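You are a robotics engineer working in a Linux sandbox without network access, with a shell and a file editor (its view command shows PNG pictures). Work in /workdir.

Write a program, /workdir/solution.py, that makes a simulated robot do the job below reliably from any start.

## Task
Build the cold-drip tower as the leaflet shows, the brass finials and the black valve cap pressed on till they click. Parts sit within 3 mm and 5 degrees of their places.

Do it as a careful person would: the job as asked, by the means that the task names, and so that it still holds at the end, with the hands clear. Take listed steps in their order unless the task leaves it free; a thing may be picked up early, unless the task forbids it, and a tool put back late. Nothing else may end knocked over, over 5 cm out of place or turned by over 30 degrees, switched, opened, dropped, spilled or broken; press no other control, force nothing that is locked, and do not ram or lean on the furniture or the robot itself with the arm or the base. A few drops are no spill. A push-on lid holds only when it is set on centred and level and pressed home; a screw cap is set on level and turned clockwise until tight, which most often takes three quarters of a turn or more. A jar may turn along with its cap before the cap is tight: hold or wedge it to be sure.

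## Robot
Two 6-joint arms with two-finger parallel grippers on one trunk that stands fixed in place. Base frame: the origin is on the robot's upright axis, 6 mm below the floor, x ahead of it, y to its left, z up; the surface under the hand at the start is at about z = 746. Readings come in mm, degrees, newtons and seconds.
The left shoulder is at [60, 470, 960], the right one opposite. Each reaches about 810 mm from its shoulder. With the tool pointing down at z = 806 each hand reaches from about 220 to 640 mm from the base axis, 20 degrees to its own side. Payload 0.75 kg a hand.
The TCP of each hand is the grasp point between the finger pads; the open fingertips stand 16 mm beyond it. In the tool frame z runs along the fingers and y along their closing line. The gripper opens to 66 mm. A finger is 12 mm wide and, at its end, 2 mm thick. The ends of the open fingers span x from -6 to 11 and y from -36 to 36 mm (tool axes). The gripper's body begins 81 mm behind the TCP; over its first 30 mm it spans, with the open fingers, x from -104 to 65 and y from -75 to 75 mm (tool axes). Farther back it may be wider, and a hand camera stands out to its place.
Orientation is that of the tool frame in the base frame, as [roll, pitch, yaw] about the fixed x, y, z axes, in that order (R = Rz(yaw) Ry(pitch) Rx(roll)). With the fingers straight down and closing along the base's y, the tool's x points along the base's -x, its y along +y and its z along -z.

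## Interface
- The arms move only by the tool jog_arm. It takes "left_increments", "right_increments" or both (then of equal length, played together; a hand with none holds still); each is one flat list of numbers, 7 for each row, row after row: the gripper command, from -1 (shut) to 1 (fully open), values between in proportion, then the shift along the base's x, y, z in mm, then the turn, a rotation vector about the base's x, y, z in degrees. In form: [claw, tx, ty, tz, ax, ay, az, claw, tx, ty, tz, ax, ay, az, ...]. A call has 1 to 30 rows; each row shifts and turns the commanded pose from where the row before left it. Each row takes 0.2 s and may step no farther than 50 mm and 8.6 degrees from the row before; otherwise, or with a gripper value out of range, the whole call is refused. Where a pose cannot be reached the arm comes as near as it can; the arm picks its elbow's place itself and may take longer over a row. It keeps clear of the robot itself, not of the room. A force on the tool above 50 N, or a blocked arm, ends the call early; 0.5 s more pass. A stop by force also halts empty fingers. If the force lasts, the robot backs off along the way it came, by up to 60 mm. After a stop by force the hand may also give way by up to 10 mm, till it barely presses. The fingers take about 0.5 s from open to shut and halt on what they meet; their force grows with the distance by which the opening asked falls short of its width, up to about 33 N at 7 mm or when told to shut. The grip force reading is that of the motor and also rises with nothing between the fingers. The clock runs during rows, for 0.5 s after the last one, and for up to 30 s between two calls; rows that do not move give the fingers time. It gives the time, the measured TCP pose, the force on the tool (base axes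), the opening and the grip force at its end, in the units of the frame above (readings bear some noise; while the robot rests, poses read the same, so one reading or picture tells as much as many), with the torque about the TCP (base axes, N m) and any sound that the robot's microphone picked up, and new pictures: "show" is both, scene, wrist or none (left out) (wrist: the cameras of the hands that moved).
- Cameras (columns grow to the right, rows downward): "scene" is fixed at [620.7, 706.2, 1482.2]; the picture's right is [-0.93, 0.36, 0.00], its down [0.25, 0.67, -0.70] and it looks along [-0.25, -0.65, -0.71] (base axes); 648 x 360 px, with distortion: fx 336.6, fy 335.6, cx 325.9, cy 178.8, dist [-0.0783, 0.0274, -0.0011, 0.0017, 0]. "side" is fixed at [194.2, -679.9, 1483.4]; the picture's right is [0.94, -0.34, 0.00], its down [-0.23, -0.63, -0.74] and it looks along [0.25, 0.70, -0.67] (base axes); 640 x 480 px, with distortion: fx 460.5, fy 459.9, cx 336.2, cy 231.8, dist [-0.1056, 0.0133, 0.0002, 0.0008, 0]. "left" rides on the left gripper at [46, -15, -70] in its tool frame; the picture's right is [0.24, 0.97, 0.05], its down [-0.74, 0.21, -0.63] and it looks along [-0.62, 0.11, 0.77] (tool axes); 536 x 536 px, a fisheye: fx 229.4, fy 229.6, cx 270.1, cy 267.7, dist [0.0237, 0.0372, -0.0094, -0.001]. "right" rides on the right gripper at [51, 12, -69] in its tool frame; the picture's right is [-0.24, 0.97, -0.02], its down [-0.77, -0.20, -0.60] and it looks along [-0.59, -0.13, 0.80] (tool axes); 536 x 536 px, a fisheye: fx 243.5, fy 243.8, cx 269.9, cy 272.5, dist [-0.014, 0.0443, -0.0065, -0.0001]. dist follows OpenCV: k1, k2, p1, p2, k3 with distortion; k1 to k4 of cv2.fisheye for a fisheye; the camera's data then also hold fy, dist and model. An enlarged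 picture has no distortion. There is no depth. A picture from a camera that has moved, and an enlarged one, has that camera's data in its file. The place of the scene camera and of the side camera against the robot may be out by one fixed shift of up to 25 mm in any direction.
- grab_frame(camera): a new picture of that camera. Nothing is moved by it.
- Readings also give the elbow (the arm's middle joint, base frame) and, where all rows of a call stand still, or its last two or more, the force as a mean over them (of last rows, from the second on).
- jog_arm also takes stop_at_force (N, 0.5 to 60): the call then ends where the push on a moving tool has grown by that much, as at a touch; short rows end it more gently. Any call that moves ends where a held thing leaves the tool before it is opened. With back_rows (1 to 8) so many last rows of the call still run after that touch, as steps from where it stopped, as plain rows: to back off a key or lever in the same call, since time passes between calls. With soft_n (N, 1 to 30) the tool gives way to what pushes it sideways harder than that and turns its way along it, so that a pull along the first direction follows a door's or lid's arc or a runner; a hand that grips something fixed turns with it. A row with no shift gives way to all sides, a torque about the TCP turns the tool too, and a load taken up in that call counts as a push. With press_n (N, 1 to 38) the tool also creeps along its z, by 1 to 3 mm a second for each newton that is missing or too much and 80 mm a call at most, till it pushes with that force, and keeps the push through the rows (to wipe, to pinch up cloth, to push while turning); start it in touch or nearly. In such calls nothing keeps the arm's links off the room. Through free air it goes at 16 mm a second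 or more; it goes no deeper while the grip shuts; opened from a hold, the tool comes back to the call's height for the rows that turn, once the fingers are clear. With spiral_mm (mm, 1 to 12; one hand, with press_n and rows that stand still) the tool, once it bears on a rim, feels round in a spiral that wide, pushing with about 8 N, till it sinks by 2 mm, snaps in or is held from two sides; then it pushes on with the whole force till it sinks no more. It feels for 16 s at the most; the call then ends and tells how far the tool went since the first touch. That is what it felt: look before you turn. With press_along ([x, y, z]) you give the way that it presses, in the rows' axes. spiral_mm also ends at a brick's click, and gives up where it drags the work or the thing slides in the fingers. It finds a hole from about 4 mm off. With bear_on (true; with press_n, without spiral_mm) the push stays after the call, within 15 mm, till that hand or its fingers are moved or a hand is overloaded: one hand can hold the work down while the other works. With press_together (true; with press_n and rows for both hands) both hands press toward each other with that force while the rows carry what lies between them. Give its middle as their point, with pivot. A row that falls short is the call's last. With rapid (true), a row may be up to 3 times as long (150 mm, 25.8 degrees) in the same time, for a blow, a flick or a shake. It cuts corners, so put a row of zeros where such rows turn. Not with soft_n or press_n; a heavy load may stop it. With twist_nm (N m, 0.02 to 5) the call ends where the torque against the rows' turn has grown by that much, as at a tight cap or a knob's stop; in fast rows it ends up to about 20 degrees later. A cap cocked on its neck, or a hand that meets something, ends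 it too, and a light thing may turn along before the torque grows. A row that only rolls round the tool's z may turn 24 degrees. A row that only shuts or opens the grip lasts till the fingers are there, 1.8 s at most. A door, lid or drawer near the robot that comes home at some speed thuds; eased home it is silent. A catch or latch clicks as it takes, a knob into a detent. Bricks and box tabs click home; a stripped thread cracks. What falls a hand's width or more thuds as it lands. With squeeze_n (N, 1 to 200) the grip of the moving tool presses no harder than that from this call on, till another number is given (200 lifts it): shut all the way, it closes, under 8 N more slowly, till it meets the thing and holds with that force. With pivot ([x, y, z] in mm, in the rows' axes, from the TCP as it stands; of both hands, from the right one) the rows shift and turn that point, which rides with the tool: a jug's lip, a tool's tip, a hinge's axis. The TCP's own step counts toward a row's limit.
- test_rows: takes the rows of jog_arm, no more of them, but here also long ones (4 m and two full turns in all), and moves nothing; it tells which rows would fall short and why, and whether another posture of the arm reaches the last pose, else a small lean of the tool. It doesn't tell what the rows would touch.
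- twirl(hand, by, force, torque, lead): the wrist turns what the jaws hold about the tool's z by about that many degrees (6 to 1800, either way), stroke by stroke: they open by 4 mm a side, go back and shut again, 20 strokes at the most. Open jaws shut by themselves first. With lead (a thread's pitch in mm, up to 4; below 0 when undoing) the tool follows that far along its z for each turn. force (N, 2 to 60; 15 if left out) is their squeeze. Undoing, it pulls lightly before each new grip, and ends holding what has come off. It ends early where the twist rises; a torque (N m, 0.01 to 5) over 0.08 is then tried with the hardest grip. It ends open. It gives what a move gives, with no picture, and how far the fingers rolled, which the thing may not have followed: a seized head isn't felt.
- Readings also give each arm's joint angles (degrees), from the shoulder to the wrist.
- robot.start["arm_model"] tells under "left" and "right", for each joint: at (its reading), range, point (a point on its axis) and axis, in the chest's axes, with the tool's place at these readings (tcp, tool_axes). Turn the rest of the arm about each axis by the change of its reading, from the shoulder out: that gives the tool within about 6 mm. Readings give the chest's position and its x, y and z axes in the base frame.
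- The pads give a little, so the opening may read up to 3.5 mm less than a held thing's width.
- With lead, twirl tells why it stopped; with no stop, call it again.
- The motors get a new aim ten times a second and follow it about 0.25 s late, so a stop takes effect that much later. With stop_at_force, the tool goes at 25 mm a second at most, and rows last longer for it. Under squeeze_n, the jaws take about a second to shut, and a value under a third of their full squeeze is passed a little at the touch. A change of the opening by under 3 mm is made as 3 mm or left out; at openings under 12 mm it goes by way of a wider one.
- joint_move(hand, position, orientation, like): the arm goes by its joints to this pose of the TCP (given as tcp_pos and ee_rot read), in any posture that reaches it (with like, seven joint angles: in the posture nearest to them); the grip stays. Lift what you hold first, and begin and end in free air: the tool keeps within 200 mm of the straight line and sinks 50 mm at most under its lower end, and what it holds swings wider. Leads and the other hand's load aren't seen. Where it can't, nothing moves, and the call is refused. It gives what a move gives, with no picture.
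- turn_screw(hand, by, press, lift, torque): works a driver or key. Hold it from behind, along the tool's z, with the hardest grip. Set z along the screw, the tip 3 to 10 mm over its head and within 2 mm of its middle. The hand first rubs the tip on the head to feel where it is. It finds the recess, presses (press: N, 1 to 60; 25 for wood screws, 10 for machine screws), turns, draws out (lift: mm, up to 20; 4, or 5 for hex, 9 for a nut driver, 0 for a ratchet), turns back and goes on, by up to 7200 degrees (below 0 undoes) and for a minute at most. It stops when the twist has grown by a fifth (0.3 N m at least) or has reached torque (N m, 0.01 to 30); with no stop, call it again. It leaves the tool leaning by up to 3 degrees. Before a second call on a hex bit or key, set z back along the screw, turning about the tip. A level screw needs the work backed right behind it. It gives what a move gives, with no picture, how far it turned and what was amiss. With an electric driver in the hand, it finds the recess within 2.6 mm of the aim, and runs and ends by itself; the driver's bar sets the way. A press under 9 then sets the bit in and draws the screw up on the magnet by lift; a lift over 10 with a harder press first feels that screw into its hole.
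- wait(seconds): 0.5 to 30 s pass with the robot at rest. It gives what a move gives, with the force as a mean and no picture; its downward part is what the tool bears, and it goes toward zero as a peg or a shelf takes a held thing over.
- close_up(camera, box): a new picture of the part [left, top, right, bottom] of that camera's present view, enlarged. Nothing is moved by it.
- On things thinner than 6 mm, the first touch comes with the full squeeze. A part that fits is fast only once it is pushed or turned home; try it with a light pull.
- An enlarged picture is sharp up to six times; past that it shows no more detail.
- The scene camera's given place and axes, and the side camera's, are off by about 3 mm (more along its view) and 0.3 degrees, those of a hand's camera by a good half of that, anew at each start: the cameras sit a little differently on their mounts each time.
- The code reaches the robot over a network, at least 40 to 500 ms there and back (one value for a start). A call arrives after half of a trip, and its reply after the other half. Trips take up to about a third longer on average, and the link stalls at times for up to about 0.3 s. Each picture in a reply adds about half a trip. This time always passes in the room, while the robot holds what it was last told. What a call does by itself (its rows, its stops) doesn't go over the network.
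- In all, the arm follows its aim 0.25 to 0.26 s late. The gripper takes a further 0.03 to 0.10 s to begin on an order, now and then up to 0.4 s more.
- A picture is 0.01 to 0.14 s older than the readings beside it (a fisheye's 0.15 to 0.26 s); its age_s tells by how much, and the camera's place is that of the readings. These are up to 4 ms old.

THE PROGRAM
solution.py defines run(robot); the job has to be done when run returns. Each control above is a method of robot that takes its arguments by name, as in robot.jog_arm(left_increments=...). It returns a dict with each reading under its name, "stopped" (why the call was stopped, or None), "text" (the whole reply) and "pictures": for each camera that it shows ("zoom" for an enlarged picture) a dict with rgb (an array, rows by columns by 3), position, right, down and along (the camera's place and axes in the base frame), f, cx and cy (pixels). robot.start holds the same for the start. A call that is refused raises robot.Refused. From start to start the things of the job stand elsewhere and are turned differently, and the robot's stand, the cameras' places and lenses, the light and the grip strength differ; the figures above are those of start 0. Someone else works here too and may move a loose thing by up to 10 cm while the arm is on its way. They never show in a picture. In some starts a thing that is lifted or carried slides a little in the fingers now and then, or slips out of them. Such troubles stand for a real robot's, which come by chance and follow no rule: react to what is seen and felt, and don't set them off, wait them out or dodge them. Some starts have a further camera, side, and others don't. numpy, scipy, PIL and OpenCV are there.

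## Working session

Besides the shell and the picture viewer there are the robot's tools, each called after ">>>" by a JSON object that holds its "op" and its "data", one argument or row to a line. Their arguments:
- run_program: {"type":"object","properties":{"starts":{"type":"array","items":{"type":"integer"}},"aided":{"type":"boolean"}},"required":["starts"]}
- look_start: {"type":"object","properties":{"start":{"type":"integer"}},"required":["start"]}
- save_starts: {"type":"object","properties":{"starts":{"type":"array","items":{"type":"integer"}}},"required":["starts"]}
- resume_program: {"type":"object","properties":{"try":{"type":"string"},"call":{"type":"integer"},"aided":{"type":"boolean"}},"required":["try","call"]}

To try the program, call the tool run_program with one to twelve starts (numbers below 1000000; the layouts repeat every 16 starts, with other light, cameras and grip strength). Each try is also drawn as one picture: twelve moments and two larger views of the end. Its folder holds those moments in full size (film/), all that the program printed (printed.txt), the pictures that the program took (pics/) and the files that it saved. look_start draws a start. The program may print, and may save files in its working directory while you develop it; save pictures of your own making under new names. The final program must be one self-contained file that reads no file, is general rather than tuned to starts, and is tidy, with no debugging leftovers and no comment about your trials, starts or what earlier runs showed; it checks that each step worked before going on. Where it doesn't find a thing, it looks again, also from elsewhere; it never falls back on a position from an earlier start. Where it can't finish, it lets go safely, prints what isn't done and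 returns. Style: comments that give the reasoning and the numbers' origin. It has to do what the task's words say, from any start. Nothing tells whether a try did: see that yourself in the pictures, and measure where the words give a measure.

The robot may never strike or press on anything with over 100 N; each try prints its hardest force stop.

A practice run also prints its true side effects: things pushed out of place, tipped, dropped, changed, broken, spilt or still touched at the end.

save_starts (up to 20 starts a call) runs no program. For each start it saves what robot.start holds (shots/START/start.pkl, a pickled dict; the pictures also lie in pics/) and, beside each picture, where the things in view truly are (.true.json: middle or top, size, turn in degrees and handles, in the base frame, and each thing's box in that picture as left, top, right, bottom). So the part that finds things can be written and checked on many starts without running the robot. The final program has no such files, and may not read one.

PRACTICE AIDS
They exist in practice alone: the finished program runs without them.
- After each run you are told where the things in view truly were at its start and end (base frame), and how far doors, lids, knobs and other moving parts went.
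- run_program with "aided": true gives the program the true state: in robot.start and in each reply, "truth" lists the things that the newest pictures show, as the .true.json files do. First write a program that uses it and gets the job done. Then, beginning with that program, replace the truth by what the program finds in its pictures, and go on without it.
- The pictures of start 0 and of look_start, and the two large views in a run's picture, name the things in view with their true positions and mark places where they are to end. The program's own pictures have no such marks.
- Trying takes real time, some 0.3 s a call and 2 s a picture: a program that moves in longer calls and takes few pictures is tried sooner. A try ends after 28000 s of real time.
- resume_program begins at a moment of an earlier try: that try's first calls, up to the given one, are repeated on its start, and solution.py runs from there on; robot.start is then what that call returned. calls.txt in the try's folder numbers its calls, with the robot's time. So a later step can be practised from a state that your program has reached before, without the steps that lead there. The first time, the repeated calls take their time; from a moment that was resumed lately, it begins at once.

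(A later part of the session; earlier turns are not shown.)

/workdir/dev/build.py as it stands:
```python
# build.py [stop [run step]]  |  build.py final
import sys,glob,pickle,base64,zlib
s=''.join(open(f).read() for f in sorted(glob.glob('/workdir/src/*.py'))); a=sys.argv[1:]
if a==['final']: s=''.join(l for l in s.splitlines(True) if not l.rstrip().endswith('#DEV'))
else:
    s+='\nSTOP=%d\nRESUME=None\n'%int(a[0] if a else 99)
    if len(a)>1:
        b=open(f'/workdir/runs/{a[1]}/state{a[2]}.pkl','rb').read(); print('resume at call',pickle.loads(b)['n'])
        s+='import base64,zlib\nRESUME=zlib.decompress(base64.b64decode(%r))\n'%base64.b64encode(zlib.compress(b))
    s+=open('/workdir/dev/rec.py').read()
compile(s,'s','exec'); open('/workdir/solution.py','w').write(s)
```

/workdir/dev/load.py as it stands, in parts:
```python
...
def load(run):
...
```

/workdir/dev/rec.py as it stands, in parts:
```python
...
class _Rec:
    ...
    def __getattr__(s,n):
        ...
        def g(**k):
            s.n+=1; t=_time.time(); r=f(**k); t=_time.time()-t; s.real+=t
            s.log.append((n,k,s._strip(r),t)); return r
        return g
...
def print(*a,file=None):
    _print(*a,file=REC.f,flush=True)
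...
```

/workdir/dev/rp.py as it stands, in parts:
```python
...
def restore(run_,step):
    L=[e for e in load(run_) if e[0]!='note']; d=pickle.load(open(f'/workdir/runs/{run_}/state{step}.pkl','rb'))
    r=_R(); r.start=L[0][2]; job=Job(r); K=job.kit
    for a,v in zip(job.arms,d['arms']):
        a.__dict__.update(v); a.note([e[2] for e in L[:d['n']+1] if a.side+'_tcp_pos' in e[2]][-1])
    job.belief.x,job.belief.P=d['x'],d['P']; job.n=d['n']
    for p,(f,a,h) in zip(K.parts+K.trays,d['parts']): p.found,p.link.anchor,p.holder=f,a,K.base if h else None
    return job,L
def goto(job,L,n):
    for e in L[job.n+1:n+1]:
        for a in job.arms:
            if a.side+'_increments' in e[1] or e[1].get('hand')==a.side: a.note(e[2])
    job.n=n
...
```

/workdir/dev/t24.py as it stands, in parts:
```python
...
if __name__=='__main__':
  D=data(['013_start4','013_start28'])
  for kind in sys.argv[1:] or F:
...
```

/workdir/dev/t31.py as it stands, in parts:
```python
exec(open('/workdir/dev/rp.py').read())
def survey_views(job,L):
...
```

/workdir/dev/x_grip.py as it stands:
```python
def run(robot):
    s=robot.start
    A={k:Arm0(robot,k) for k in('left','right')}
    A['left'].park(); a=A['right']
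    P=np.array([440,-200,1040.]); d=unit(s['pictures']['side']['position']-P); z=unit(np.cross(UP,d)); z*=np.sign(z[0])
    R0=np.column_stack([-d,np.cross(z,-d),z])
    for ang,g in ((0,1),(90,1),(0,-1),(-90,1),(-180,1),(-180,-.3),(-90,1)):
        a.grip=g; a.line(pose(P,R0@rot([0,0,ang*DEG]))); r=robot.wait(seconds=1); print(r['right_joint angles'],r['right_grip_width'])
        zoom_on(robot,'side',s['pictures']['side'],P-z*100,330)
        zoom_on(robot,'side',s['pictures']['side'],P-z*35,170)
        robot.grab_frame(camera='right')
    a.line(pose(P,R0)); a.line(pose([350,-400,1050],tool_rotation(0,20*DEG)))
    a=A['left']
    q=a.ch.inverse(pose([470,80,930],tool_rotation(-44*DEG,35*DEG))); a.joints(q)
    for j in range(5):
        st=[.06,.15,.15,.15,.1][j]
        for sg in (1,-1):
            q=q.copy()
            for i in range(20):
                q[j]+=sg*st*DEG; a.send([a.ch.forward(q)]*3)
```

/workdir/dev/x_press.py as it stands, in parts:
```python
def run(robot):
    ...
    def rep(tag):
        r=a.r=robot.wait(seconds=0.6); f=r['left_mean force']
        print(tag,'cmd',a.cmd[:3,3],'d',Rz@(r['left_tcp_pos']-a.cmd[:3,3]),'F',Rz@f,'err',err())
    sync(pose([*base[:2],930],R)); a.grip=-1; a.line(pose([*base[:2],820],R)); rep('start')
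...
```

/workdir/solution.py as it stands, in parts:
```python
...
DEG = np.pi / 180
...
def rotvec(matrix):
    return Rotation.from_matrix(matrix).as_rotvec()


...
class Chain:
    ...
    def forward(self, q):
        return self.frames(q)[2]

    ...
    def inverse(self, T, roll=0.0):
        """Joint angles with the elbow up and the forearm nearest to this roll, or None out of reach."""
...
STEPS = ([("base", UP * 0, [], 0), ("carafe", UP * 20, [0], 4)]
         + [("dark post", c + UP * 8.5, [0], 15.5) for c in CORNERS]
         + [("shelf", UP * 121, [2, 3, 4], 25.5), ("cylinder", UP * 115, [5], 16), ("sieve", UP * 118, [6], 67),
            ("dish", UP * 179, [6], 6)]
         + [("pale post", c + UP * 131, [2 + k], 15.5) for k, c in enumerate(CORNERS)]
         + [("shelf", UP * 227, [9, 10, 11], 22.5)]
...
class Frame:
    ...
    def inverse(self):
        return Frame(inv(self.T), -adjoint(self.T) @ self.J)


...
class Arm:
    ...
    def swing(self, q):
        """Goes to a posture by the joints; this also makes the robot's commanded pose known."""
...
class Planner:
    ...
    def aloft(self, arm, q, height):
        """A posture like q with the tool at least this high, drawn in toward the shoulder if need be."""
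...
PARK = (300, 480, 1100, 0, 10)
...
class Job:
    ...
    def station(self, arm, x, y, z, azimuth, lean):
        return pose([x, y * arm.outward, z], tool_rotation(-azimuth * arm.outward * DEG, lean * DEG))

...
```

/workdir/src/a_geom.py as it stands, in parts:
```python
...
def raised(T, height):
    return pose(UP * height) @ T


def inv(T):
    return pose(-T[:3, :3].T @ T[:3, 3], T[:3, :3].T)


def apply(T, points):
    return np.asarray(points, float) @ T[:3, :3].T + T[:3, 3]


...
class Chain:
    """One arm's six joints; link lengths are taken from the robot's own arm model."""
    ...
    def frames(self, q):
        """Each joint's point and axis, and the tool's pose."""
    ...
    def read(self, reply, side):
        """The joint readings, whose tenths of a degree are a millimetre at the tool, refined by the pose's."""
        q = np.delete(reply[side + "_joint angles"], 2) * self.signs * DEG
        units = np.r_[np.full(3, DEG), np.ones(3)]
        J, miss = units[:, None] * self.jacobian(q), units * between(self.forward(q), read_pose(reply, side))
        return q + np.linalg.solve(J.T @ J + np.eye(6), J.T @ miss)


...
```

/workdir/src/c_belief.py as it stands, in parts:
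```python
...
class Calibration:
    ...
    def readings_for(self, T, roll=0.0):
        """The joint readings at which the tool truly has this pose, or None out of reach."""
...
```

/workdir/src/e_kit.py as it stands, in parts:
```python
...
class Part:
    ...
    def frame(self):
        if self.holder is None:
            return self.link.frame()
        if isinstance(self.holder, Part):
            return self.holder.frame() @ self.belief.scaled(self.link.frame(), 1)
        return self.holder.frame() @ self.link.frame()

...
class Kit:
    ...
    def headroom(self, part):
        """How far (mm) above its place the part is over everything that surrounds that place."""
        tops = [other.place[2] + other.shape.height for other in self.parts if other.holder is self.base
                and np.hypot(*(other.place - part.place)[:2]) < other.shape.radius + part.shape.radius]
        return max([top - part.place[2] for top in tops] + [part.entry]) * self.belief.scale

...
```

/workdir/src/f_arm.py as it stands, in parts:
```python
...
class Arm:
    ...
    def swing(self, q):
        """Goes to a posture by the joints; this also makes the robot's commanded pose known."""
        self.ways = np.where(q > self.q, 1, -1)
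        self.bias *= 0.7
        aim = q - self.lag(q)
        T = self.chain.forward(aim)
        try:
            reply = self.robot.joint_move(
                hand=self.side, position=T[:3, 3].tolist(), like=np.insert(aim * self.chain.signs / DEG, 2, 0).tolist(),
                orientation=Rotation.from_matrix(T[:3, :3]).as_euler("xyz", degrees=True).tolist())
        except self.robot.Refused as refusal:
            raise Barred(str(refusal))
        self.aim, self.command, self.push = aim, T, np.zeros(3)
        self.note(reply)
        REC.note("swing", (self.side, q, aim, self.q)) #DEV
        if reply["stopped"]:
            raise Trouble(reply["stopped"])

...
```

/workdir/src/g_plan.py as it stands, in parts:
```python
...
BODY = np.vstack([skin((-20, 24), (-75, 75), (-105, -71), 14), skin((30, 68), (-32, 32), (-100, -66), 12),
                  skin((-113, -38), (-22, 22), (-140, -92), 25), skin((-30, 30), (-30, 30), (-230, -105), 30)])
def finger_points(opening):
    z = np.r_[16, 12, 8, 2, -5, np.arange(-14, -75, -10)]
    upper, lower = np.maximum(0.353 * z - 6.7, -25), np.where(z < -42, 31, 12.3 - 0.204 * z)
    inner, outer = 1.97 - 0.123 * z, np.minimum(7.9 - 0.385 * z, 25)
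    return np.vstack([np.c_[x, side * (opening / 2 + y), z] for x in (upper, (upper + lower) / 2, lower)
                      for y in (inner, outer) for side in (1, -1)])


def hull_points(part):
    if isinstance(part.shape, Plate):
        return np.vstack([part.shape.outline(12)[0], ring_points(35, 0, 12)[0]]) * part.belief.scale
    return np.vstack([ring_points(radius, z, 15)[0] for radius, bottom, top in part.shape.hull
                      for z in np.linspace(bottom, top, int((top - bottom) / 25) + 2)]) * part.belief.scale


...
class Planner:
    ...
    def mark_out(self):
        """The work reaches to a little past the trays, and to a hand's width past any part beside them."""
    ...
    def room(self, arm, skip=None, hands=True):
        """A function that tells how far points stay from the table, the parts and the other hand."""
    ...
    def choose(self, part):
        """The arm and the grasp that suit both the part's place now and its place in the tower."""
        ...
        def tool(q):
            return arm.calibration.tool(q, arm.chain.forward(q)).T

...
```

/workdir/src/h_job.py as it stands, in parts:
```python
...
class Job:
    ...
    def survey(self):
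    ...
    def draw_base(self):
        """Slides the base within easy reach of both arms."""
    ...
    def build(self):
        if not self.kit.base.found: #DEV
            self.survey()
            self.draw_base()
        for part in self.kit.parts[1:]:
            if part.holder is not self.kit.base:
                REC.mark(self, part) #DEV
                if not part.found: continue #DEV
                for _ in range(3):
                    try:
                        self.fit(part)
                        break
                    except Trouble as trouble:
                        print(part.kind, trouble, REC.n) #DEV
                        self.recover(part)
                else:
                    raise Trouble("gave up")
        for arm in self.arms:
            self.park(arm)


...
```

```bash
cd /workdir && F='grep -v -e ^..File -e ~~ -e ^....[a-z] -e ^$ -e Traceback -e During'; $F runs/017_start2/trace.txt | cut -c1-150; sed -n '/step 11/,$p' runs/017_start10/trace.txt | $F | cut -c1-200; sed -n '/step 12/,$p' runs/017_start13/trace.txt | $F | cut -c1-150; grep -c stuck runs/017*/trace.txt
```

```text
   #41 l base q88 s90 u0 d1.6
   #44 l base q9 s77 u0 d0.1!
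<run_path>.Trouble: it is not where it was
pale post left lean 35 cost 1.2
   #453 l pale q69 s100 u0 d1.7
   #456 l pale q68 s100 u5 d1.2
  at grasp [-0.6  0.1 -0.5]
   #462 l pale q71 s87 u3 d2.8
pale post no free way 463
oal):
<run_path>.Barred: no free way
<run_path>.Trouble: still held
   #515 r shel q74 s95 u0 d1.2
   #518 r shel q72 s95 u10 d0.6
  at grasp [ 2.8  0.2 37.6]
lost at [ 258.8 -288.5   26.1]
art)
runs/017_start0/trace.txt:1
runs/017_start10/trace.txt:2
runs/017_start13/trace.txt:4
runs/017_start2/trace.txt:0
```

```bash
cd /workdir && for r in 10 13; do grep -h -e 'left at' -e stuck -e 'cost' runs/017_start$r/trace.txt | tr '\n' ' ' | sed 's/  */ /g; s/left at//g; s/cost [0-9.]*//g;s/lean //g'; echo; done; cat > dev/t34.py <<'EOF'
exec(open('/workdir/dev/rp.py').read())
L=[e for e in load('017_start13') if e[0]!='note']
for n in (517,520,521): print(n,L[n][2]['text'][:260].replace('\n','|'),L[n][2]['right_joint angles'])
import re,collections
c=collections.Counter()
for r in ('017_start0','017_start13','013_start28','013_start4','016_start2'):
    for e in load(r):
        if e[0]!='note':
            for k in e[2]: c[k]+=1
            if e[0] in('jog_arm','joint_move'): c[re.sub(r'[-0-9.]+','#',e[2]['text'].split('\n')[0])[:200]]+=1
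print([k for k in c.items() if not k[0].startswith(('left_','right_'))])
L=[e for e in load('017_start0') if e[0]!='note']
for e in L[-3:]: print(e[0],e[2].get('left_tcp_pos'),e[2].get('left_joint angles'),e[2].get('right_tcp_pos'),e[2].get('right_joint angles'))
EOF
python3 dev/t34.py; grep -A12 'step 15' runs/017_start0/trace.txt | cut -c1-150
```

```text
carafe right 30   [ 0.3 0.2 0.6 -0.2 -0.1 0. ] dark post left 30   [ 0.5 0.5 -1.9 0.3 -0.1 0. ] dark post left 30   [-0. 0.6 -1.4 0. -0.1 0. ] dark post left 30   [ 0.2 -0.1 -1.8 0.1 -0.1 0. ] shelf left 20   [ 0. 0.1 -1.4 0. 0.2 -0. ] cylinder right 30   [-0.2 0.1 -0.9 0. -0.1 0. ] sieve left 30  stuck sieve [ 0.5 -0.9 -69.2] stuck sieve [ 1. -1.9 -69.4]  [ 0.3 1. 0.3 0.1 -0. 0. ] dish right 30   [-0.8 0.1 -0.9 0.2 -0. 0. ] pale post left 35   [ 1. 0.9 -1.9 -0.1 -0. 0. ] pale post left 30   [-0.7 0.1 -1.1 0.1 -0. 0. ] pale post left 35  
carafe right 20   [ 0.5 0.5 0.6 -0. -0.1 0. ] dark post left 20   [ 0.4 -0.3 -2.2 0.1 -0.1 0. ] dark post left 20  stuck dark post [ 1. -3. -1.1]  [ 0. -0.1 -2.5 0.2 -0.1 0. ] dark post left 15   [ 0.1 0. -1.8 0. -0.1 0. ] shelf left 25  stuck shelf [ 1. -1.6 -11.2] stuck shelf [-0.1 -1.4 -1.6]  [ 0.1 -0.1 -1.4 -0. 0. -0. ] cylinder right 20  stuck cylinder [ 0.9 3. -4.7]  [ 1. -0.6 -1.1 -0.2 -0.3 0. ] sieve left 20   [ 1.1 0.5 0.3 0.1 -0.2 0. ] dish right 15   [ 0.4 -0. -0.9 0. -0.1 0. ] pale post left 25   [ 0.1 -0. -2. 0.1 -0.1 0. ] pale post left 25   [-0.5 1.5 -1.1 0.2 -0. 0. ] pale post left 25   [-0.8 -0.1 -1.2 0. 0. 0. ] shelf right 40  
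517 time: 896.8|left_tcp_pos: [311.0, 143.9, 1050.4]|left_ee_rot: [177.0, 51.2, 122.7]|left_ft_force: [2.5, -3.1, 1.7]|left_torque: [0.08, 0.12, -0.03]|left_grip_width: 65.6|left_finger_force: 0.0|left_joint angles: [51.8, -17.0, 0.0, 124.3, 3.6, 21.5, -6.9]|left_ [42.3, -17.8, 0.0, 127.2, -3.0, 68.0, -0.6]
== step 15 call 580
finial left lean 35 cost 1.9
   #585 l fini q87 s100 u0 d2.1
   #588 l fini q88 s100 u0 d0.3
  at grasp [-0.6 -0.1 -0.6]
  opening 18.2 of 19.4
   #594 l fini q93 s60 u0 d0.6
  barred
finial it found no way there; nothing moved 598
wing(q)
    ~~~~~~~~~^^^
  File "solution.py", line 1172, in swing
    raise Barred(str(refusal))Traceback (most recent call last):
  File "/workdir/dev/t34.py", line 3, in <module>
    for n in (517,520,521): print(n,L[n][2]['text'][:260].replace('\n','|'),L[n][2]['right_joint angles'])
                                                                            ~~~~~~~^^^^^^^^^^^^^^^^^^^^^^
KeyError: 'right_joint angles'
```

```bash
cd /workdir && python3 - <<'EOF'
import sys; sys.path.insert(0,'/workdir/dev'); from ed import sub
sub('dev/rec.py',"            s.n+=1; t=_time.time(); r=f(**k); t=_time.time()-t; s.real+=t\n","""            s.n+=1; t=0
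            try: r=f(**k)
            except s.Refused as e: s.log.append((n,k,dict(pictures={},text=str(e)),0)); print('  refused',s.n,str(e)[:80]); raise
""")
sub('dev/rp.py',"or e[1].get('hand')==a.side: a.note","or e[1].get('hand')==a.side and 'time' in e[2]: a.note")
sub('dev/t34.py',"for n in (517,520,521): print(n,L[n][2]['text'][:260].replace('\\n','|'),L[n][2]['right_joint angles'])","for n in range(514,521): print(n,L[n][0],L[n][2]['text'][:200].split('time')[0],L[n][2].get('right_joint angles'),L[n][2].get('right_tcp_pos'),L[n][2].get('right_ft_force'))")
EOF
python3 dev/t34.py; tail -5 runs/017_start0/calls.txt | cut -c1-250; grep -c barred runs/017*/trace.txt; python3 -c "
import pickle; print(pickle.load(open('shots/0/start.pkl','rb'))['arm_model']['right']['range'])"
```

```text
514 jog_arm  [55.4, -21.3, 0.0, 160.2, 104.1, -25.5, -77.3] [269.0, -314.3, 886.0] [1.2, 0.0, -1.9]
515 joint_move  [-3.4, -18.8, 0.0, 139.6, 29.0, 66.9, -110.7] [267.4, -393.1, 931.5] [-3.0, 0.6, -0.9]
516 grab_frame taken None None None
517 joint_move  [42.3, -17.8, 0.0, 127.2, -3.0, 68.0, -0.6] [256.8, -304.1, 964.7] [-1.6, -2.1, -1.4]
518 grab_frame taken None None None
519 joint_move  [93.1, -22.5, 0.0, 142.1, -34.3, 68.7, 113.7] [154.8, -276.6, 942.3] [0.5, 2.2, -0.1]
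520 grab_frame taken None None None
[('stopped', 1988), ('text', 1988), ('time', 1464), ('chest position', 1464), ('chest axes', 1464), ('truth', 1988), ('pictures', 1988), ('arm_model', 5), ('time: #', 1387), ('taken', 85), ('1.07 times; it has an f, cx and cy of its own', 2), ("left joints allow a turn about the tool's z of", 580), ('2.76 times; it has an f, cx and cy of its own', 3), ('2.47 times; it has an f, cx and cy of its own', 2), ('1.88 times; it has an f, cx and cy of its own', 4), ("right joints allow a turn about the tool's z of", 265), ('2.01 times; it has an f, cx and cy of its own', 2), ('1.83 times; it has an f, cx and cy of its own', 2), ('1.24 times; it has an f, cx and cy of its own', 1), ('2.65 times; it has an f, cx and cy of its own', 2), ('1.35 times; it has an f, cx and cy of its own', 2), ('3.11 times; it has an f, cx and cy of its own', 3), ('3.71 times; it has an f, cx and cy of its own', 1), ('2.82 times; it has an f, cx and cy of its own', 2), ('1.40 times; it has an f, cx and cy of its own', 1), ('3.60 times; it has an f, cx and cy of its own', 1), ('3.85 times; it has an f, cx and cy of its own', 2), ('1.50 times; it has an f, cx and cy of its own', 5), ('2.44 times; it has an f, cx and cy of its own', 1), ('1.67 times; it has an f, cx and cy of its own', 3), ('2.75 times; it has an f, cx and cy of its own', 2), ('3.00 times; it has an f, cx and cy of its own', 2), ('2.39 times; it has an f, cx and cy of its own', 2), ('2.74 times; it has an f, cx and cy of its own', 2), ('3.63 times; it has an f, cx and cy of its own', 2), ('1.85 times; it has an f, cx and cy of its own', 1), ('1.46 times; it has an f, cx and cy of its own', 3), ('2.80 times; it has an f, cx and cy of its own', 3), ('1.55 times; it has an f, cx and cy of its own', 4), ('3.26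 times; it has an f, cx and cy of its own', 2), ('1.57 times; it has an f, cx and cy of its own', 1), ('3.42 times; it has an f, cx and cy of its own', 1), ('1.62 times; it has an f, cx and cy of its own', 2), ('3.19 times; it has an f, cx and cy of its own', 2), ('3.64 times; it has an f, cx and cy of its own', 3), ('2.92 times; it has an f, cx and cy of its own', 2), ('2.93 times; it has an f, cx and cy of its own', 1), ('2.98 times; it has an f, cx and cy of its own', 1), ('3.24 times; it has an f, cx and cy of its own', 3), ('1.93 times; it has an f, cx and cy of its own', 1), ('1.45 times; it has an f, cx and cy of its own', 4), ('2.34 times; it has an f, cx and cy of its own', 2), ('1.59 times; it has an f, cx and cy of its own', 6), ('2.67 times; it has an f, cx and cy of its own', 2), ('3.01 times; it has an f, cx and cy of its own', 4), ('2.42 times; it has an f, cx and cy of its own', 1), ('2.22 times; it has an f, cx and cy of its own', 3), ('1.00 times; it has an f, cx and cy of its own', 1), ('0.98 times; it has an f, cx and cy of its own', 2), ('0.99 times; it has an f, cx and cy of its own', 1), ('0.91 times; it has an f, cx and cy of its own', 1), ('2.62 times; it has an f, cx and cy of its own', 1), ('0.88 times; it has an f, cx and cy of its own', 2), ('2.63 times; it has an f, cx and cy of its own', 1), ('3.28 times; it has an f, cx and cy of its own', 3), ('2.66 times; it has an f, cx and cy of its own', 1), ('1.02 times; it has an f, cx and cy of its own', 1), ('2.32 times; it has an f, cx and cy of its own', 2), ('2.49 times; it has an f, cx and cy of its own', 1), ('2.20 times; it has an f, cx and cy of its own', 1), ('2.96 times; it has an f, cx and cy of its own', 1), ('3.45 times; it has an f, cx and cy of its own', 2), ('4.01 times; it has an f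, cx and cy of its own', 2), ('2.91 times; it has an f, cx and cy of its own', 1), ('3.33 times; it has an f, cx and cy of its own', 1), ('3.67 times; it has an f, cx and cy of its own', 1), ('2.88 times; it has an f, cx and cy of its own', 3), ('2.11 times; it has an f, cx and cy of its own', 2), ('3.84 times; it has an f, cx and cy of its own', 2), ('2.26 times; it has an f, cx and cy of its own', 4), ('4.67 times; it has an f, cx and cy of its own', 1), ('5.20 times; it has an f, cx and cy of its own', 1), ('3.75 times; it has an f, cx and cy of its own', 3), ('3.16 times; it has an f, cx and cy of its own', 2), ('3.52 times; it has an f, cx and cy of its own', 2), ('1.86 times; it has an f, cx and cy of its own', 1), ('4.63 times; it has an f, cx and cy of its own', 1), ('2.07 times; it has an f, cx and cy of its own', 2), ('5.74 times; it has an f, cx and cy of its own', 1), ('6.85 times; it has an f, cx and cy of its own', 2), ('5.17 times; it has an f, cx and cy of its own', 2), ('3.20 times; it has an f, cx and cy of its own', 2), ('3.47 times; it has an f, cx and cy of its own', 2), ('1.92 times; it has an f, cx and cy of its own', 2), ('1.54 times; it has an f, cx and cy of its own', 3), ('2.56 times; it has an f, cx and cy of its own', 3), ('1.71 times; it has an f, cx and cy of its own', 2), ('3.40 times; it has an f, cx and cy of its own', 1), ('2.64 times; it has an f, cx and cy of its own', 2), ('2.43 times; it has an f, cx and cy of its own', 2), ('3.04 times; it has an f, cx and cy of its own', 1), ('1.32 times; it has an f, cx and cy of its own', 1), ('3.12 times; it has an f, cx and cy of its own', 1), ('1.51 times; it has an f, cx and cy of its own', 1), ('3.58 times; it has an f, cx and cy of its own', 2), ('3.98 times; it has an f, cx and cy of its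 own', 1), ('3.14 times; it has an f, cx and cy of its own', 1), ('2.40 times; it has an f, cx and cy of its own', 3), ('3.03 times; it has an f, cx and cy of its own', 2), ('3.18 times; it has an f, cx and cy of its own', 3), ('1.61 times; it has an f, cx and cy of its own', 3), ('1.29 times; it has an f, cx and cy of its own', 1), ('1.53 times; it has an f, cx and cy of its own', 1), ('3.70 times; it has an f, cx and cy of its own', 1), ('4.03 times; it has an f, cx and cy of its own', 1), ('2.28 times; it has an f, cx and cy of its own', 3), ('0.77 times; it has an f, cx and cy of its own', 1), ('0.80 times; it has an f, cx and cy of its own', 2), ('0.76 times; it has an f, cx and cy of its own', 1), ('0.71 times; it has an f, cx and cy of its own', 1), ('2.09 times; it has an f, cx and cy of its own', 3), ('0.51 times; it has an f, cx and cy of its own', 2), ('2.08 times; it has an f, cx and cy of its own', 2), ('3.10 times; it has an f, cx and cy of its own', 2), ('2.24 times; it has an f, cx and cy of its own', 3), ('5.18 times; it has an f, cx and cy of its own', 2), ('6.21 times; it has an f, cx and cy of its own', 1), ('4.86 times; it has an f, cx and cy of its own', 2), ('2.68 times; it has an f, cx and cy of its own', 1), ('5.72 times; it has an f, cx and cy of its own', 1), ('3.08 times; it has an f, cx and cy of its own', 1), ('6.46 times; it has an f, cx and cy of its own', 2), ('5.73 times; it has an f, cx and cy of its own', 1), ('6.07 times; it has an f, cx and cy of its own', 1), ('6.78 times; it has an f, cx and cy of its own', 4), ('5.68 times; it has an f, cx and cy of its own', 1), ('3.35 times; it has an f, cx and cy of its own', 1), ('6.38 times; it has an f, cx and cy of its own', 1), ('6.37 times; it has an f, cx and cy of its own', 1), ('5.81 times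; it has an f, cx and cy of its own', 1), ('4.36 times; it has an f, cx and cy of its own', 1), ('5.50 times; it has an f, cx and cy of its own', 1), ('4.95 times; it has an f, cx and cy of its own', 1), ('0.85 times; it has an f, cx and cy of its own', 3), ('1.96 times; it has an f, cx and cy of its own', 1), ('1.58 times; it has an f, cx and cy of its own', 2), ('4.02 times; it has an f, cx and cy of its own', 1), ('3.05 times; it has an f, cx and cy of its own', 1), ('3.79 times; it has an f, cx and cy of its own', 1), ('3.99 times; it has an f, cx and cy of its own', 2), ('2.35 times; it has an f, cx and cy of its own', 1), ('1.63 times; it has an f, cx and cy of its own', 1), ('2.90 times; it has an f, cx and cy of its own', 1), ('2.31 times; it has an f, cx and cy of its own', 2), ('2.81 times; it has an f, cx and cy of its own', 1), ('3.76 times; it has an f, cx and cy of its own', 1), ('1.82 times; it has an f, cx and cy of its own', 1), ('1.44 times; it has an f, cx and cy of its own', 2), ('2.77 times; it has an f, cx and cy of its own', 1), ('3.34 times; it has an f, cx and cy of its own', 1), ('3.17 times; it has an f, cx and cy of its own', 4), ('3.62 times; it has an f, cx and cy of its own', 2), ('2.87 times; it has an f, cx and cy of its own', 4), ('4.20 times; it has an f, cx and cy of its own', 1), ('4.41 times; it has an f, cx and cy of its own', 1), ('3.54 times; it has an f, cx and cy of its own', 1), ('2.83 times; it has an f, cx and cy of its own', 1), ('0.89 times; it has an f, cx and cy of its own', 3), ('1.43 times; it has an f, cx and cy of its own', 1), ('0.86 times; it has an f, cx and cy of its own', 2), ('2.46 times; it has an f, cx and cy of its own', 4), ('0.84 times; it has an f, cx and cy of its own', 1), ('2.45 times; it has an f, cx and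 cy of its own', 3), ('0.79 times; it has an f, cx and cy of its own', 3), ('0.87 times; it has an f, cx and cy of its own', 4), ('2.85 times; it has an f, cx and cy of its own', 1), ('2.29 times; it has an f, cx and cy of its own', 2), ('2.18 times; it has an f, cx and cy of its own', 1), ('1.48 times; it has an f, cx and cy of its own', 1), ('3.25 times; it has an f, cx and cy of its own', 1), ('3.93 times; it has an f, cx and cy of its own', 2), ('1.56 times; it has an f, cx and cy of its own', 1), ('4.31 times; it has an f, cx and cy of its own', 1), ('1.60 times; it has an f, cx and cy of its own', 1), ('3.91 times; it has an f, cx and cy of its own', 2), ('4.56 times; it has an f, cx and cy of its own', 1), ('3.30 times; it has an f, cx and cy of its own', 1), ('3.53 times; it has an f, cx and cy of its own', 2), ('2.05 times; it has an f, cx and cy of its own', 1), ('3.87 times; it has an f, cx and cy of its own', 2), ('4.61 times; it has an f, cx and cy of its own', 1), ('5.03 times; it has an f, cx and cy of its own', 1), ('3.66 times; it has an f, cx and cy of its own', 1), ('2.78 times; it has an f, cx and cy of its own', 3), ('1.91 times; it has an f, cx and cy of its own', 2), ('6.60 times; it has an f, cx and cy of its own', 1), ('5.59 times; it has an f, cx and cy of its own', 1), ('3.65 times; it has an f, cx and cy of its own', 2), ('2.15 times; it has an f, cx and cy of its own', 1), ('1.68 times; it has an f, cx and cy of its own', 2), ('2.58 times; it has an f, cx and cy of its own', 1), ('3.22 times; it has an f, cx and cy of its own', 1), ('2.53 times; it has an f, cx and cy of its own', 1), ('3.32 times; it has an f, cx and cy of its own', 4), ('1.31 times; it has an f, cx and cy of its own', 1), ('3.07 times; it has an f, cx and cy of its own', 2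), ('3.50 times; it has an f, cx and cy of its own', 1), ('2.41 times; it has an f, cx and cy of its own', 2), ('1.25 times; it has an f, cx and cy of its own', 1), ('1.42 times; it has an f, cx and cy of its own', 1), ('3.92 times; it has an f, cx and cy of its own', 1), ('3.06 times; it has an f, cx and cy of its own', 2), ('0.81 times; it has an f, cx and cy of its own', 2), ('right hand out of reach, approached as far as the arm can', 3), ('3.29 times; it has an f, cx and cy of its own', 2), ('1.95 times; it has an f, cx and cy of its own', 1), ('heard', 5), ('stopped (left hand)', 1), ('1.49 times; it has an f, cx and cy of its own', 1), ('2.79 times; it has an f, cx and cy of its own', 1), ('4.71 times; it has an f, cx and cy of its own', 1), ('5.96 times; it has an f, cx and cy of its own', 1), ('5.01 times; it has an f, cx and cy of its own', 1), ('6.69 times; it has an f, cx and cy of its own', 1), ('6.80 times; it has an f, cx and cy of its own', 1), ('2.70 times; it has an f, cx and cy of its own', 1), ('2.23 times; it has an f, cx and cy of its own', 1), ('3.02 times; it has an f, cx and cy of its own', 1), ('3.69 times; it has an f, cx and cy of its own', 3), ('2.59 times; it has an f, cx and cy of its own', 2), ('4.66 times; it has an f, cx and cy of its own', 1), ('4.46 times; it has an f, cx and cy of its own', 1), ('5.12 times; it has an f, cx and cy of its own', 1), ('3.77 times; it has an f, cx and cy of its own', 1), ('4.05 times; it has an f, cx and cy of its own', 1), ('1.97 times; it has an f, cx and cy of its own', 1), ('2.16 times; it has an f, cx and cy of its own', 1), ('4.32 times; it has an f, cx and cy of its own', 1), ('4.16 times; it has an f, cx and cy of its own', 1), ('4.19 times; it has an f, cx and cy of its own', 1), ('4.53 times; it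 has an f, cx and cy of its own', 2), ('2.27 times; it has an f, cx and cy of its own', 2), ('6.59 times; it has an f, cx and cy of its own', 1), ('6.57 times; it has an f, cx and cy of its own', 2), ('6.56 times; it has an f, cx and cy of its own', 1), ('2.60 times; it has an f, cx and cy of its own', 1), ('2.97 times; it has an f, cx and cy of its own', 1), ('3.27 times; it has an f, cx and cy of its own', 1), ('3.56 times; it has an f, cx and cy of its own', 1), ('4.28 times; it has an f, cx and cy of its own', 1), ('5.62 times; it has an f, cx and cy of its own', 1), ('4.92 times; it has an f, cx and cy of its own', 1), ('6.64 times; it has an f, cx and cy of its own', 1), ('6.49 times; it has an f, cx and cy of its own', 3), ('6.52 times; it has an f, cx and cy of its own', 1), ('6.50 times; it has an f, cx and cy of its own', 1), ('2.17 times; it has an f, cx and cy of its own', 1), ('2.36 times; it has an f, cx and cy of its own', 2), ('3.09 times; it has an f, cx and cy of its own', 1), ('2.02 times; it has an f, cx and cy of its own', 1), ('2.21 times; it has an f, cx and cy of its own', 1), ('4.76 times; it has an f, cx and cy of its own', 1), ('4.74 times; it has an f, cx and cy of its own', 1), ('5.08 times; it has an f, cx and cy of its own', 1), ('1.89 times; it has an f, cx and cy of its own', 1), ('2.10 times; it has an f, cx and cy of its own', 2), ('2.99 times; it has an f, cx and cy of its own', 1), ('6.23 times; it has an f, cx and cy of its own', 1), ('6.34 times; it has an f, cx and cy of its own', 1), ('6.19 times; it has an f, cx and cy of its own', 1), ('6.54 times; it has an f, cx and cy of its own', 1), ('3.21 times; it has an f, cx and cy of its own', 1), ('3.37 times; it has an f, cx and cy of its own', 1), ('2.38 times; it has an f, cx and cy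 of its own', 1), ('6.29 times; it has an f, cx and cy of its own', 1), ('6.26 times; it has an f, cx and cy of its own', 1), ('4.91 times; it has an f, cx and cy of its own', 1), ('4.58 times; it has an f, cx and cy of its own', 1), ('6.77 times; it has an f, cx and cy of its own', 1), ('6.81 times; it has an f, cx and cy of its own', 1), ('6.70 times; it has an f, cx and cy of its own', 1), ('2.48 times; it has an f, cx and cy of its own', 1), ('0.52 times; it has an f, cx and cy of its own', 2), ('0.74 times; it has an f, cx and cy of its own', 1), ('stopped in row 29 (left hand)', 1), ('0.97 times; it has an f, cx and cy of its own', 2), ('0.96 times; it has an f, cx and cy of its own', 1), ('2.30 times; it has an f, cx and cy of its own', 1)]
close_up None None None None
joint_move [312.3, 238.3, 902.0] [28.3, -6.2, 0.0, 138.5, -126.6, -31.8, 93.4] [273.2, -122.4, 1127.1] [68.6, -16.3, 0.0, 106.8, -28.2, 49.5, 41.6]
joint_move [312.1, 238.0, 902.3] [28.3, -6.2, 0.0, 138.5, -126.4, -31.9, 93.0] [299.6, -480.2, 1100.8] [-2.9, -28.7, 0.0, 109.9, 0.6, 88.7, -2.9]
586 1003.7 s jog_arm
587 1007.0 s jog_arm
588 1007.2 s close_up
589 1009.2 s joint_move
590 1011.7 s joint_move
runs/017_start0/trace.txt:3
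runs/017_start10/trace.txt:1
runs/017_start13/trace.txt:4
runs/017_start2/trace.txt:0
[[-175.0, 175.0], [-104.0, 70.0], [0.0, 0.0], [2.0, 178.0], [-175.0, 175.0], [-105.0, 126.0], [-175.0, 175.0]]
```

```bash
cd /workdir
python3 - <<'EOF'
exec(open('/workdir/dev/rp.py').read())
for r in ('017_start0','017_start13','013_start28','013_start4','016_start2'):
    for n,e in enumerate([e for e in load(r) if e[0]!='note']):
        if 'heard' in e[2]: print(r,n,repr(e[2]['heard'])[:100])
        for k in e[2]:
            if 'reach' in k: print(n,k,str(e[2][k])[:250])
EOF
cat > dev/x_test.py <<'EOF'
def run(robot):
    job=Job(robot); a=job.arms[1]; rng=np.random.default_rng(0); out=[]
    for arm in job.arms: arm.swing(job.planner.aloft(arm,arm.q,1080)); arm.swing(arm.chain.inverse(job.station(arm,*PARK)))
    a.swing(np.array([40,-20,120,0,50,0])*DEG)
    import pickle
    for i in range(400):
        q=rng.uniform([0,-35,125,-120,-70,-120],[90,15,172,120,110,120])*DEG; A=a.command; rows=[]
        for t in np.linspace(0,1,7)[1:]:
            B=a.chain.forward(a.q+(q-a.q)*t); rows+=[1,*(B-A)[:3,3],*(rotvec(B[:3,:3]@A[:3,:3].T)/DEG)]; A=B
        try: out.append((q,robot.test_rows(right_increments=[float(x) for x in rows])['text']))
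        except robot.Refused as e: out.append((q,'REF'+str(e)))
    pickle.dump(out,open('tests.pkl','wb'))
EOF
python3 dev/build.py final; cat dev/x_test.py >> solution.py
```

```text
507 right hand out of reach, approached as far as the arm can row 2 (row 2: the arm would meet the robot's body; short by 3.0 mm and 0.0 degrees)
509 right hand out of reach, approached as far as the arm can row 4 (row 4: the arm would meet the robot's body; short by 3.0 mm and 0.0 degrees)
510 right hand out of reach, approached as far as the arm can row 11 (row 11: the arm would meet the robot's body; short by 3.0 mm and 0.0 degrees)
013_start28 51 'thud'
013_start28 282 'thud'
013_start28 304 'thud, thud'
013_start4 406 'thud'
016_start2 122 'thud, thud'Traceback (most recent call last):
  File "/workdir/dev/build.py", line 11, in <module>
    compile(s,'s','exec'); open('/workdir/solution.py','w').write(s)
    ~~~~~~~^^^^^^^^^^^^^^
  File "s", line 1780
    for part in self.kit.parts[1:]:
                                   ^
IndentationError: unindent does not match any outer indentation level
```

>>> {"op": "run_program", "data": {
  "starts": [13],
  "aided": true
}}

```text
start 13: the program crashed; ended at 1 s after 1 calls; force stops 0; side effects: none; picture: runs/018_start13/film.png
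truly, at the start (base frame, mm): drip tower base middle [433.0, 9.0, 746.0], turned -78.0 degrees; dark post middle [613.0, 381.0, 801.0], turned 11.0 degrees; pale post middle [568.0, 374.0, 804.0], turned 179.0 degrees; dark post middle [608.0, 330.0, 801.0], turned -156.0 degrees; pale post middle [540.0, 350.0, 804.0], turned 172.0 degrees; dark post middle [602.0, 280.0, 801.0], turned 9.0 degrees; pale post middle [548.0, 309.0, 804.0], turned 150.0 degrees; tower shelf middle [457.0, 322.0, 765.0], turned -115.0 degrees; tower shelf middle [272.0, -289.0, 765.0], turned -104.0 degrees; drip carafe middle [424.0, -273.0, 785.0], turned -133.0 degrees; grounds cylinder middle [358.0, -197.0, 782.0], turned 170.0 degrees; drip sieve middle [602.0, 173.0, 776.0], turned -49.0 degrees; shower dish middle [280.0, -149.0, 758.0], turned 18.0 degrees; water tank middle [450.0, -191.0, 789.0], turned -118.0 degrees; valve stem middle [533.0, 245.0, 791.0], turned 132.0 degrees; tank lid middle [377.0, -444.0, 742.0], turned 106.0 degrees
truly, at the end (base frame, mm): drip tower base middle [433.0, 9.0, 746.0], turned -78.0 degrees; dark post middle [613.0, 381.0, 801.0], turned 11.0 degrees; pale post middle [568.0, 374.0, 804.0], turned 179.0 degrees; dark post middle [608.0, 330.0, 801.0], turned -156.0 degrees; pale post middle [540.0, 350.0, 804.0], turned 172.0 degrees; dark post middle [602.0, 280.0, 801.0], turned 9.0 degrees; pale post middle [548.0, 309.0, 804.0], turned 150.0 degrees; tower shelf middle [457.0, 322.0, 765.0], turned -115.0 degrees; tower shelf middle [272.0, -289.0, 765.0], turned -104.0 degrees; drip carafe middle [424.0, -273.0, 785.0], turned -133.0 degrees; grounds cylinder middle [358.0, -197.0, 782.0], turned 170.0 degrees; drip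 sieve middle [602.0, 173.0, 776.0], turned -49.0 degrees; shower dish middle [280.0, -149.0, 758.0], turned 18.0 degrees; water tank middle [450.0, -191.0, 789.0], turned -118.0 degrees; valve stem middle [533.0, 245.0, 791.0], turned 132.0 degrees; tank lid middle [377.0, -444.0, 742.0], turned 106.0 degrees
Traceback (most recent call last):
  File "solution.py", line 1890, in run
    for arm in job.arms: arm.swing(job.planner.aloft(arm,arm.q,1080)); arm.swing(arm.chain.inverse(job.station(arm,*PARK)))
                         ~~~~~~~~~^^^^^^^^^^^^^^^^^^^^^^^^^^^^^^^^^^^
  File "solution.py", line 1175, in swing
    REC.note("swing", (self.side, q, aim, self.q)) #DEV
    ^^^
NameError: name 'REC' is not defined
```

```bash
cd /workdir && python3 - <<'EOF'
import sys; sys.path.insert(0,'/workdir/dev'); from ed import sub
sub('src/h_job.py',"""        if not self.kit.base.found: #DEV
            self.survey()
            self.draw_base()
""","""        if self.kit.base.found: self.survey = self.draw_base = lambda: 0 #DEV
        self.survey()
        self.draw_base()
""")
EOF
python3 dev/build.py final && cat dev/x_test.py >> solution.py
```

```text
(no output)
```

>>> {"op": "run_program", "data": {
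  "starts": [13],
  "aided": true
}}

```text
start 13: the program ran to its end; ended at 85 s after 405 calls; force stops 0; side effects: none; picture: runs/019_start13/film.png
truly, at the start (base frame, mm): drip tower base middle [433.0, 9.0, 746.0], turned -78.0 degrees; dark post middle [613.0, 381.0, 801.0], turned 11.0 degrees; pale post middle [568.0, 374.0, 804.0], turned 179.0 degrees; dark post middle [608.0, 330.0, 801.0], turned -156.0 degrees; pale post middle [540.0, 350.0, 804.0], turned 172.0 degrees; dark post middle [602.0, 280.0, 801.0], turned 9.0 degrees; pale post middle [548.0, 309.0, 804.0], turned 150.0 degrees; tower shelf middle [457.0, 322.0, 765.0], turned -115.0 degrees; tower shelf middle [272.0, -289.0, 765.0], turned -104.0 degrees; drip carafe middle [424.0, -273.0, 785.0], turned -133.0 degrees; grounds cylinder middle [358.0, -197.0, 782.0], turned 170.0 degrees; drip sieve middle [602.0, 173.0, 776.0], turned -49.0 degrees; shower dish middle [280.0, -149.0, 758.0], turned 18.0 degrees; water tank middle [450.0, -191.0, 789.0], turned -118.0 degrees; valve stem middle [533.0, 245.0, 791.0], turned 132.0 degrees; tank lid middle [377.0, -444.0, 742.0], turned 106.0 degrees
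truly, at the end (base frame, mm): drip tower base middle [433.0, 9.0, 746.0], turned -78.0 degrees; dark post middle [613.0, 381.0, 801.0], turned 11.0 degrees; pale post middle [568.0, 374.0, 804.0], turned 179.0 degrees; dark post middle [608.0, 330.0, 801.0], turned -156.0 degrees; pale post middle [540.0, 350.0, 804.0], turned 172.0 degrees; dark post middle [602.0, 280.0, 801.0], turned 9.0 degrees; pale post middle [548.0, 309.0, 804.0], turned 150.0 degrees; tower shelf middle [457.0, 322.0, 765.0], turned -115.0 degrees; tower shelf middle [272.0, -289.0, 765.0], turned -104.0 degrees; drip carafe middle [424.0, -273.0, 785.0], turned -133.0 degrees; grounds cylinder middle [358.0, -197.0, 782.0], turned 170.0 degrees; drip sieve middle [602.0, 173.0, 776.0], turned -49.0 degrees; shower dish middle [280.0, -149.0, 758.0], turned 18.0 degrees; water tank middle [450.0, -191.0, 789.0], turned -118.0 degrees; valve stem middle [533.0, 245.0, 791.0], turned 132.0 degrees; tank lid middle [377.0, -444.0, 742.0], turned 106.0 degrees
```

```bash
cd /workdir && python3 - <<'EOF'
exec(open('/workdir/dev/rp.py').read())
import re
o=pickle.load(open('runs/019_start13/tests.pkl','rb')); ch=Chain(pickle.load(open('shots/13/start.pkl','rb')),'right')
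ok=[t for q,t in o if 'short' not in t]; print(len(ok),ok[0][:100])
bad=[(q,t) for q,t in o if 'short' in t]; print(len(bad),bad[0][1][:300])
def f(q):
    p,a,T=ch.frames(q); w=p[3]-p[0]; B=apply(T,np.vstack([BODY,finger_points(66)]))-p[0]; 
    fa=np.linspace(p[2],p[3],20); ua=np.linspace(p[1],p[2],20); Bq=apply(T,BODY[BODY[:,2]>-145])
    return np.r_[q[2:]/DEG,np.hypot(*w[:2]),w[2],np.hypot(B[:,0],B[:,1]).min(),B[:,0].min()+60,B[:,2].min()+960,cKDTree(fa).query(Bq)[0].min(),cKDTree(ua).query(Bq)[0].min()].round().astype(int)
for q,t in sorted(bad,key=lambda e:-f(e[0])[6])[:16]: print(f(q),re.findall(r'the arm would[^;]*|joint[^;]*',t)[:1])
G=np.array([f(q) for q,t in o if 'short' not in t]); print(G.min(0),G.max(0))
EOF
```

```text
290 every row is in reach
110 right hand would fall short: row 6 (row 6: the arm would meet the robot's body; short by 6.0 mm and 7.0 degrees; no clear posture reaches the last pose from here; it does with the tool turned by [1.0, 7.0, 13.0] degrees about the base axes)
[ 129 -118  -17  -24  309   63  256   19  832   71  251] ["the arm would meet the robot's body"]
[ 126 -107  -66   18  299  137  244  274  970   71  218] []
[ 126  -67  -33   94  279  171  232   74 1034   71  318] []
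[ 131  -16  -58  112  273  132  228   51 1049   71  302] []
[138   9  10 103 273  26 226  80 774  71 253] ["the arm would meet the robot's body"]
[ 125  -12  -21  119  258  205  226  164 1090   71  335] []
[ 139  -10  -62   74  246  107  207  187 1020   71  283] []
[ 133  -29  -68   79  243  169  200  254 1077   71  285] []
[ 128   24  -44 -107  229  222  183   65 1138   71  321] []
[141 119 -13 -76 234 106 182  54 891  71 246] []
[ 130   99  -68  -36  230  209  181  236 1065   71  236] []
[145 -36 -63 116 223  89 178 103 991  71 262] []
[148  77 -38 -77 218  48 168 227 858  71 228] []
[151  49  11  72 210   5 161  11 752  71 187] ["the arm would meet the robot's body"]
[152 119  36 -19 204  23 159 110 831  71 225] ["the arm would meet the robot's body"]
[ 154 -102  -26   18  191   40  150   11  804   71  175] ["the arm would meet the robot's body"]
[ 125 -120  -69 -120   86  -25   32 -142  740   53   35] [ 171  119  108  119  326  271  275  333 1150   71  328]
```

```bash
cd /workdir && python3 - <<'EOF'
exec(open('/workdir/dev/rp.py').read())
import re
o=pickle.load(open('runs/019_start13/tests.pkl','rb')); ch=Chain(pickle.load(open('shots/13/start.pkl','rb')),'right')
def f(q):
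    p,a,T=ch.frames(q); w=p[3]-p[0]; B=apply(T,np.vstack([BODY,finger_points(66)])); lo=B[B[:,2]<960]; lo=lo if len(lo) else B+999
    return np.r_[q[[0,2,3,4,5]]/DEG,np.hypot(*w[:2]),w[2],np.hypot(*(lo-p[0])[:,:2].T).min(),lo[:,0].min()].round().astype(int)
bad=[f(q) for q,t in o if "robot's body" in t]; print(len(bad)); print(np.array(sorted(bad,key=lambda e:-e[8])[:7]))
print(np.array(sorted([f(q) for q,t in o if 'short' not in t],key=lambda e:e[8])[:4]))
oth=[(q,t) for q,t in o if 'short' in t and "robot's body" not in t]; print(len(oth),oth[0][1][:220]); print(np.percentile([q[4]/DEG for q,t in oth],[0,50,90,100]))
L=[e for e in load('017_start13') if e[0]!='note']
for n in (503,505,507,509,510): print(n,f(ch.read(L[n][2],'right')) if 'time' in L[n][2] else '')
EOF
```

```text
87
[[ 34 156 -53  28  72 184 -20 105 150]
 [  7 167 -32  -8 -57 126  16  94 150]
 [  6 163 -33  11 -47 145  23  89 149]
 [ 11 154 -29  58 -65 178  74  80 140]
 [ 49 154 -28  32 117 190  46 119 136]
 [ 40 148 -18  42 119 221  -5 106 135]
 [ 41 158 -31  19  72 173   9 103 135]]
[[  86  168  106   74  -91  123    5   89 -138]
 [  79  168   64   95  -89  119   31   62 -124]
 [  90  141  101   58  -40  250   62  261 -117]
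 [  78  169  103   74  -25  111   41  114 -113]]
23 right hand would fall short: row 5 (row 5: the arm can't take that pose from this posture; short by 9.0 mm and 2.0 degrees; another posture of the arm reaches the last pose)
[-68.49 -39.4   -6.76  -4.35]
503 [  79  141  -75   31   94  210  148 1546 1047]
505 
507 [ 56 164  53 -29 -20 144  11 105 106]
509 [ 56 164  53 -29 -20 144  11 105 106]
510 [ 56 164  52 -29 -19 144  10 105 107]
```

```bash
cd /workdir; grep -B3 -A3 'shortfall' runs/017_start10/trace.txt | tail -12 | cut -c1-150; grep -h shortfall runs/017*/trace.txt | tr '\n' ' '; python3 - <<'EOF'
exec(open('/workdir/dev/rp.py').read())
job,L=restore('017_start10',11); K=job.kit; P=job.planner; P.mark_out(); part=K.parts[11]; arm,grasp,worker=P.choose(part)
goto(job,L,len(L)-1); part.holder=arm; arm.held=part; part.link.anchor=inv(grasp); job.belief.x[part.link.slot]=0
print(arm.q/DEG, arm.frame().T[:3,3]); T=raised(worker,K.headroom(part)+30); g=arm.calibration.readings_for(T); print(g/DEG,T[:3,3]); cl=P.room(arm)
pts=np.vstack([BODY[::2], finger_points(arm.opening)[::2],apply(part.link.T,hull_points(part))])
for h in (1000,1100,1200):
    a,b=P.aloft(arm,arm.q,h),P.aloft(arm,g,h); print(h,a/DEG,b/DEG)
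    print([int(cl(apply(arm.calibration.tool(q,arm.chain.forward(q)).T,pts))) for u,v in((arm.q,a),(a,b),(b,g)) for q in np.linspace(u,v,7)])
EOF
```

```text
   #433 r shel q78 s34 u1 d1.1, dark q49 s14 u0 d0.1, pale q86 s75 u0 d0.5W
  miss [-0.6  0.2 29.6] tilt [0.8 0.7]
--
  at grasp [-0.6  0.1 -0.5]
  opening 18.7 of 20.3
   #462 l pale q71 s87 u3 d2.8
  route shortfall 16 [18. 27.]
  barred
  route shortfall 16 [18. 27.]
pale post no free way 463
oal):
             ~~~~~~~~~~~~~~~~~~^^^^^^^^^^^
  route shortfall 6 [37. 37.]   route shortfall 3 [23. 29.]   route shortfall 4 [24. 28.]   route shortfall 1 [33. 29.]   route shortfall 3 [32. 28.]   route shortfall 16 [18. 27.]   route shortfall 16 [18. 27.]   route shortfall 1 [21. 32.]   route shortfall 8 [28. 37.]   route shortfall 2 [20. 29.] [-19.19  29.95  94.52 -21.9   21.24  33.  ] [581.99 262.84 857.6 ]
[-55.22  41.41  46.85   6.9   57.   -11.45] [453.28 -55.34 988.09]
1000 [-19.09  19.06  82.79 -11.85  43.15  21.38] [-55.22  41.59  44.26   6.71  59.4  -11.07]
[17, 16, 14, 14, 28, 49, 50, 50, 50, 50, 34, -7, -3, 27, 27, 27, 27, 25, 24, 23, 21]
1100 [-19.02  18.05  65.11  -9.4   61.57  17.4 ] [-55.12  33.63  39.     5.94  72.49  -9.22]
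[17, 11, 11, 47, 50, 50, 50, 50, 50, 50, 50, 39, 50, 50, 50, 50, 50, 36, 24, 23, 21]
1200 [-18.94  24.97  33.72  -8.42  85.76  13.86] [-54.98  23.41  35.62   5.57  85.94  -7.55]
[17, 6, 42, 50, 50, 50, 50, 50, 50, 50, 50, 50, 50, 50, 50, 50, 50, 50, 50, 24, 21]
```

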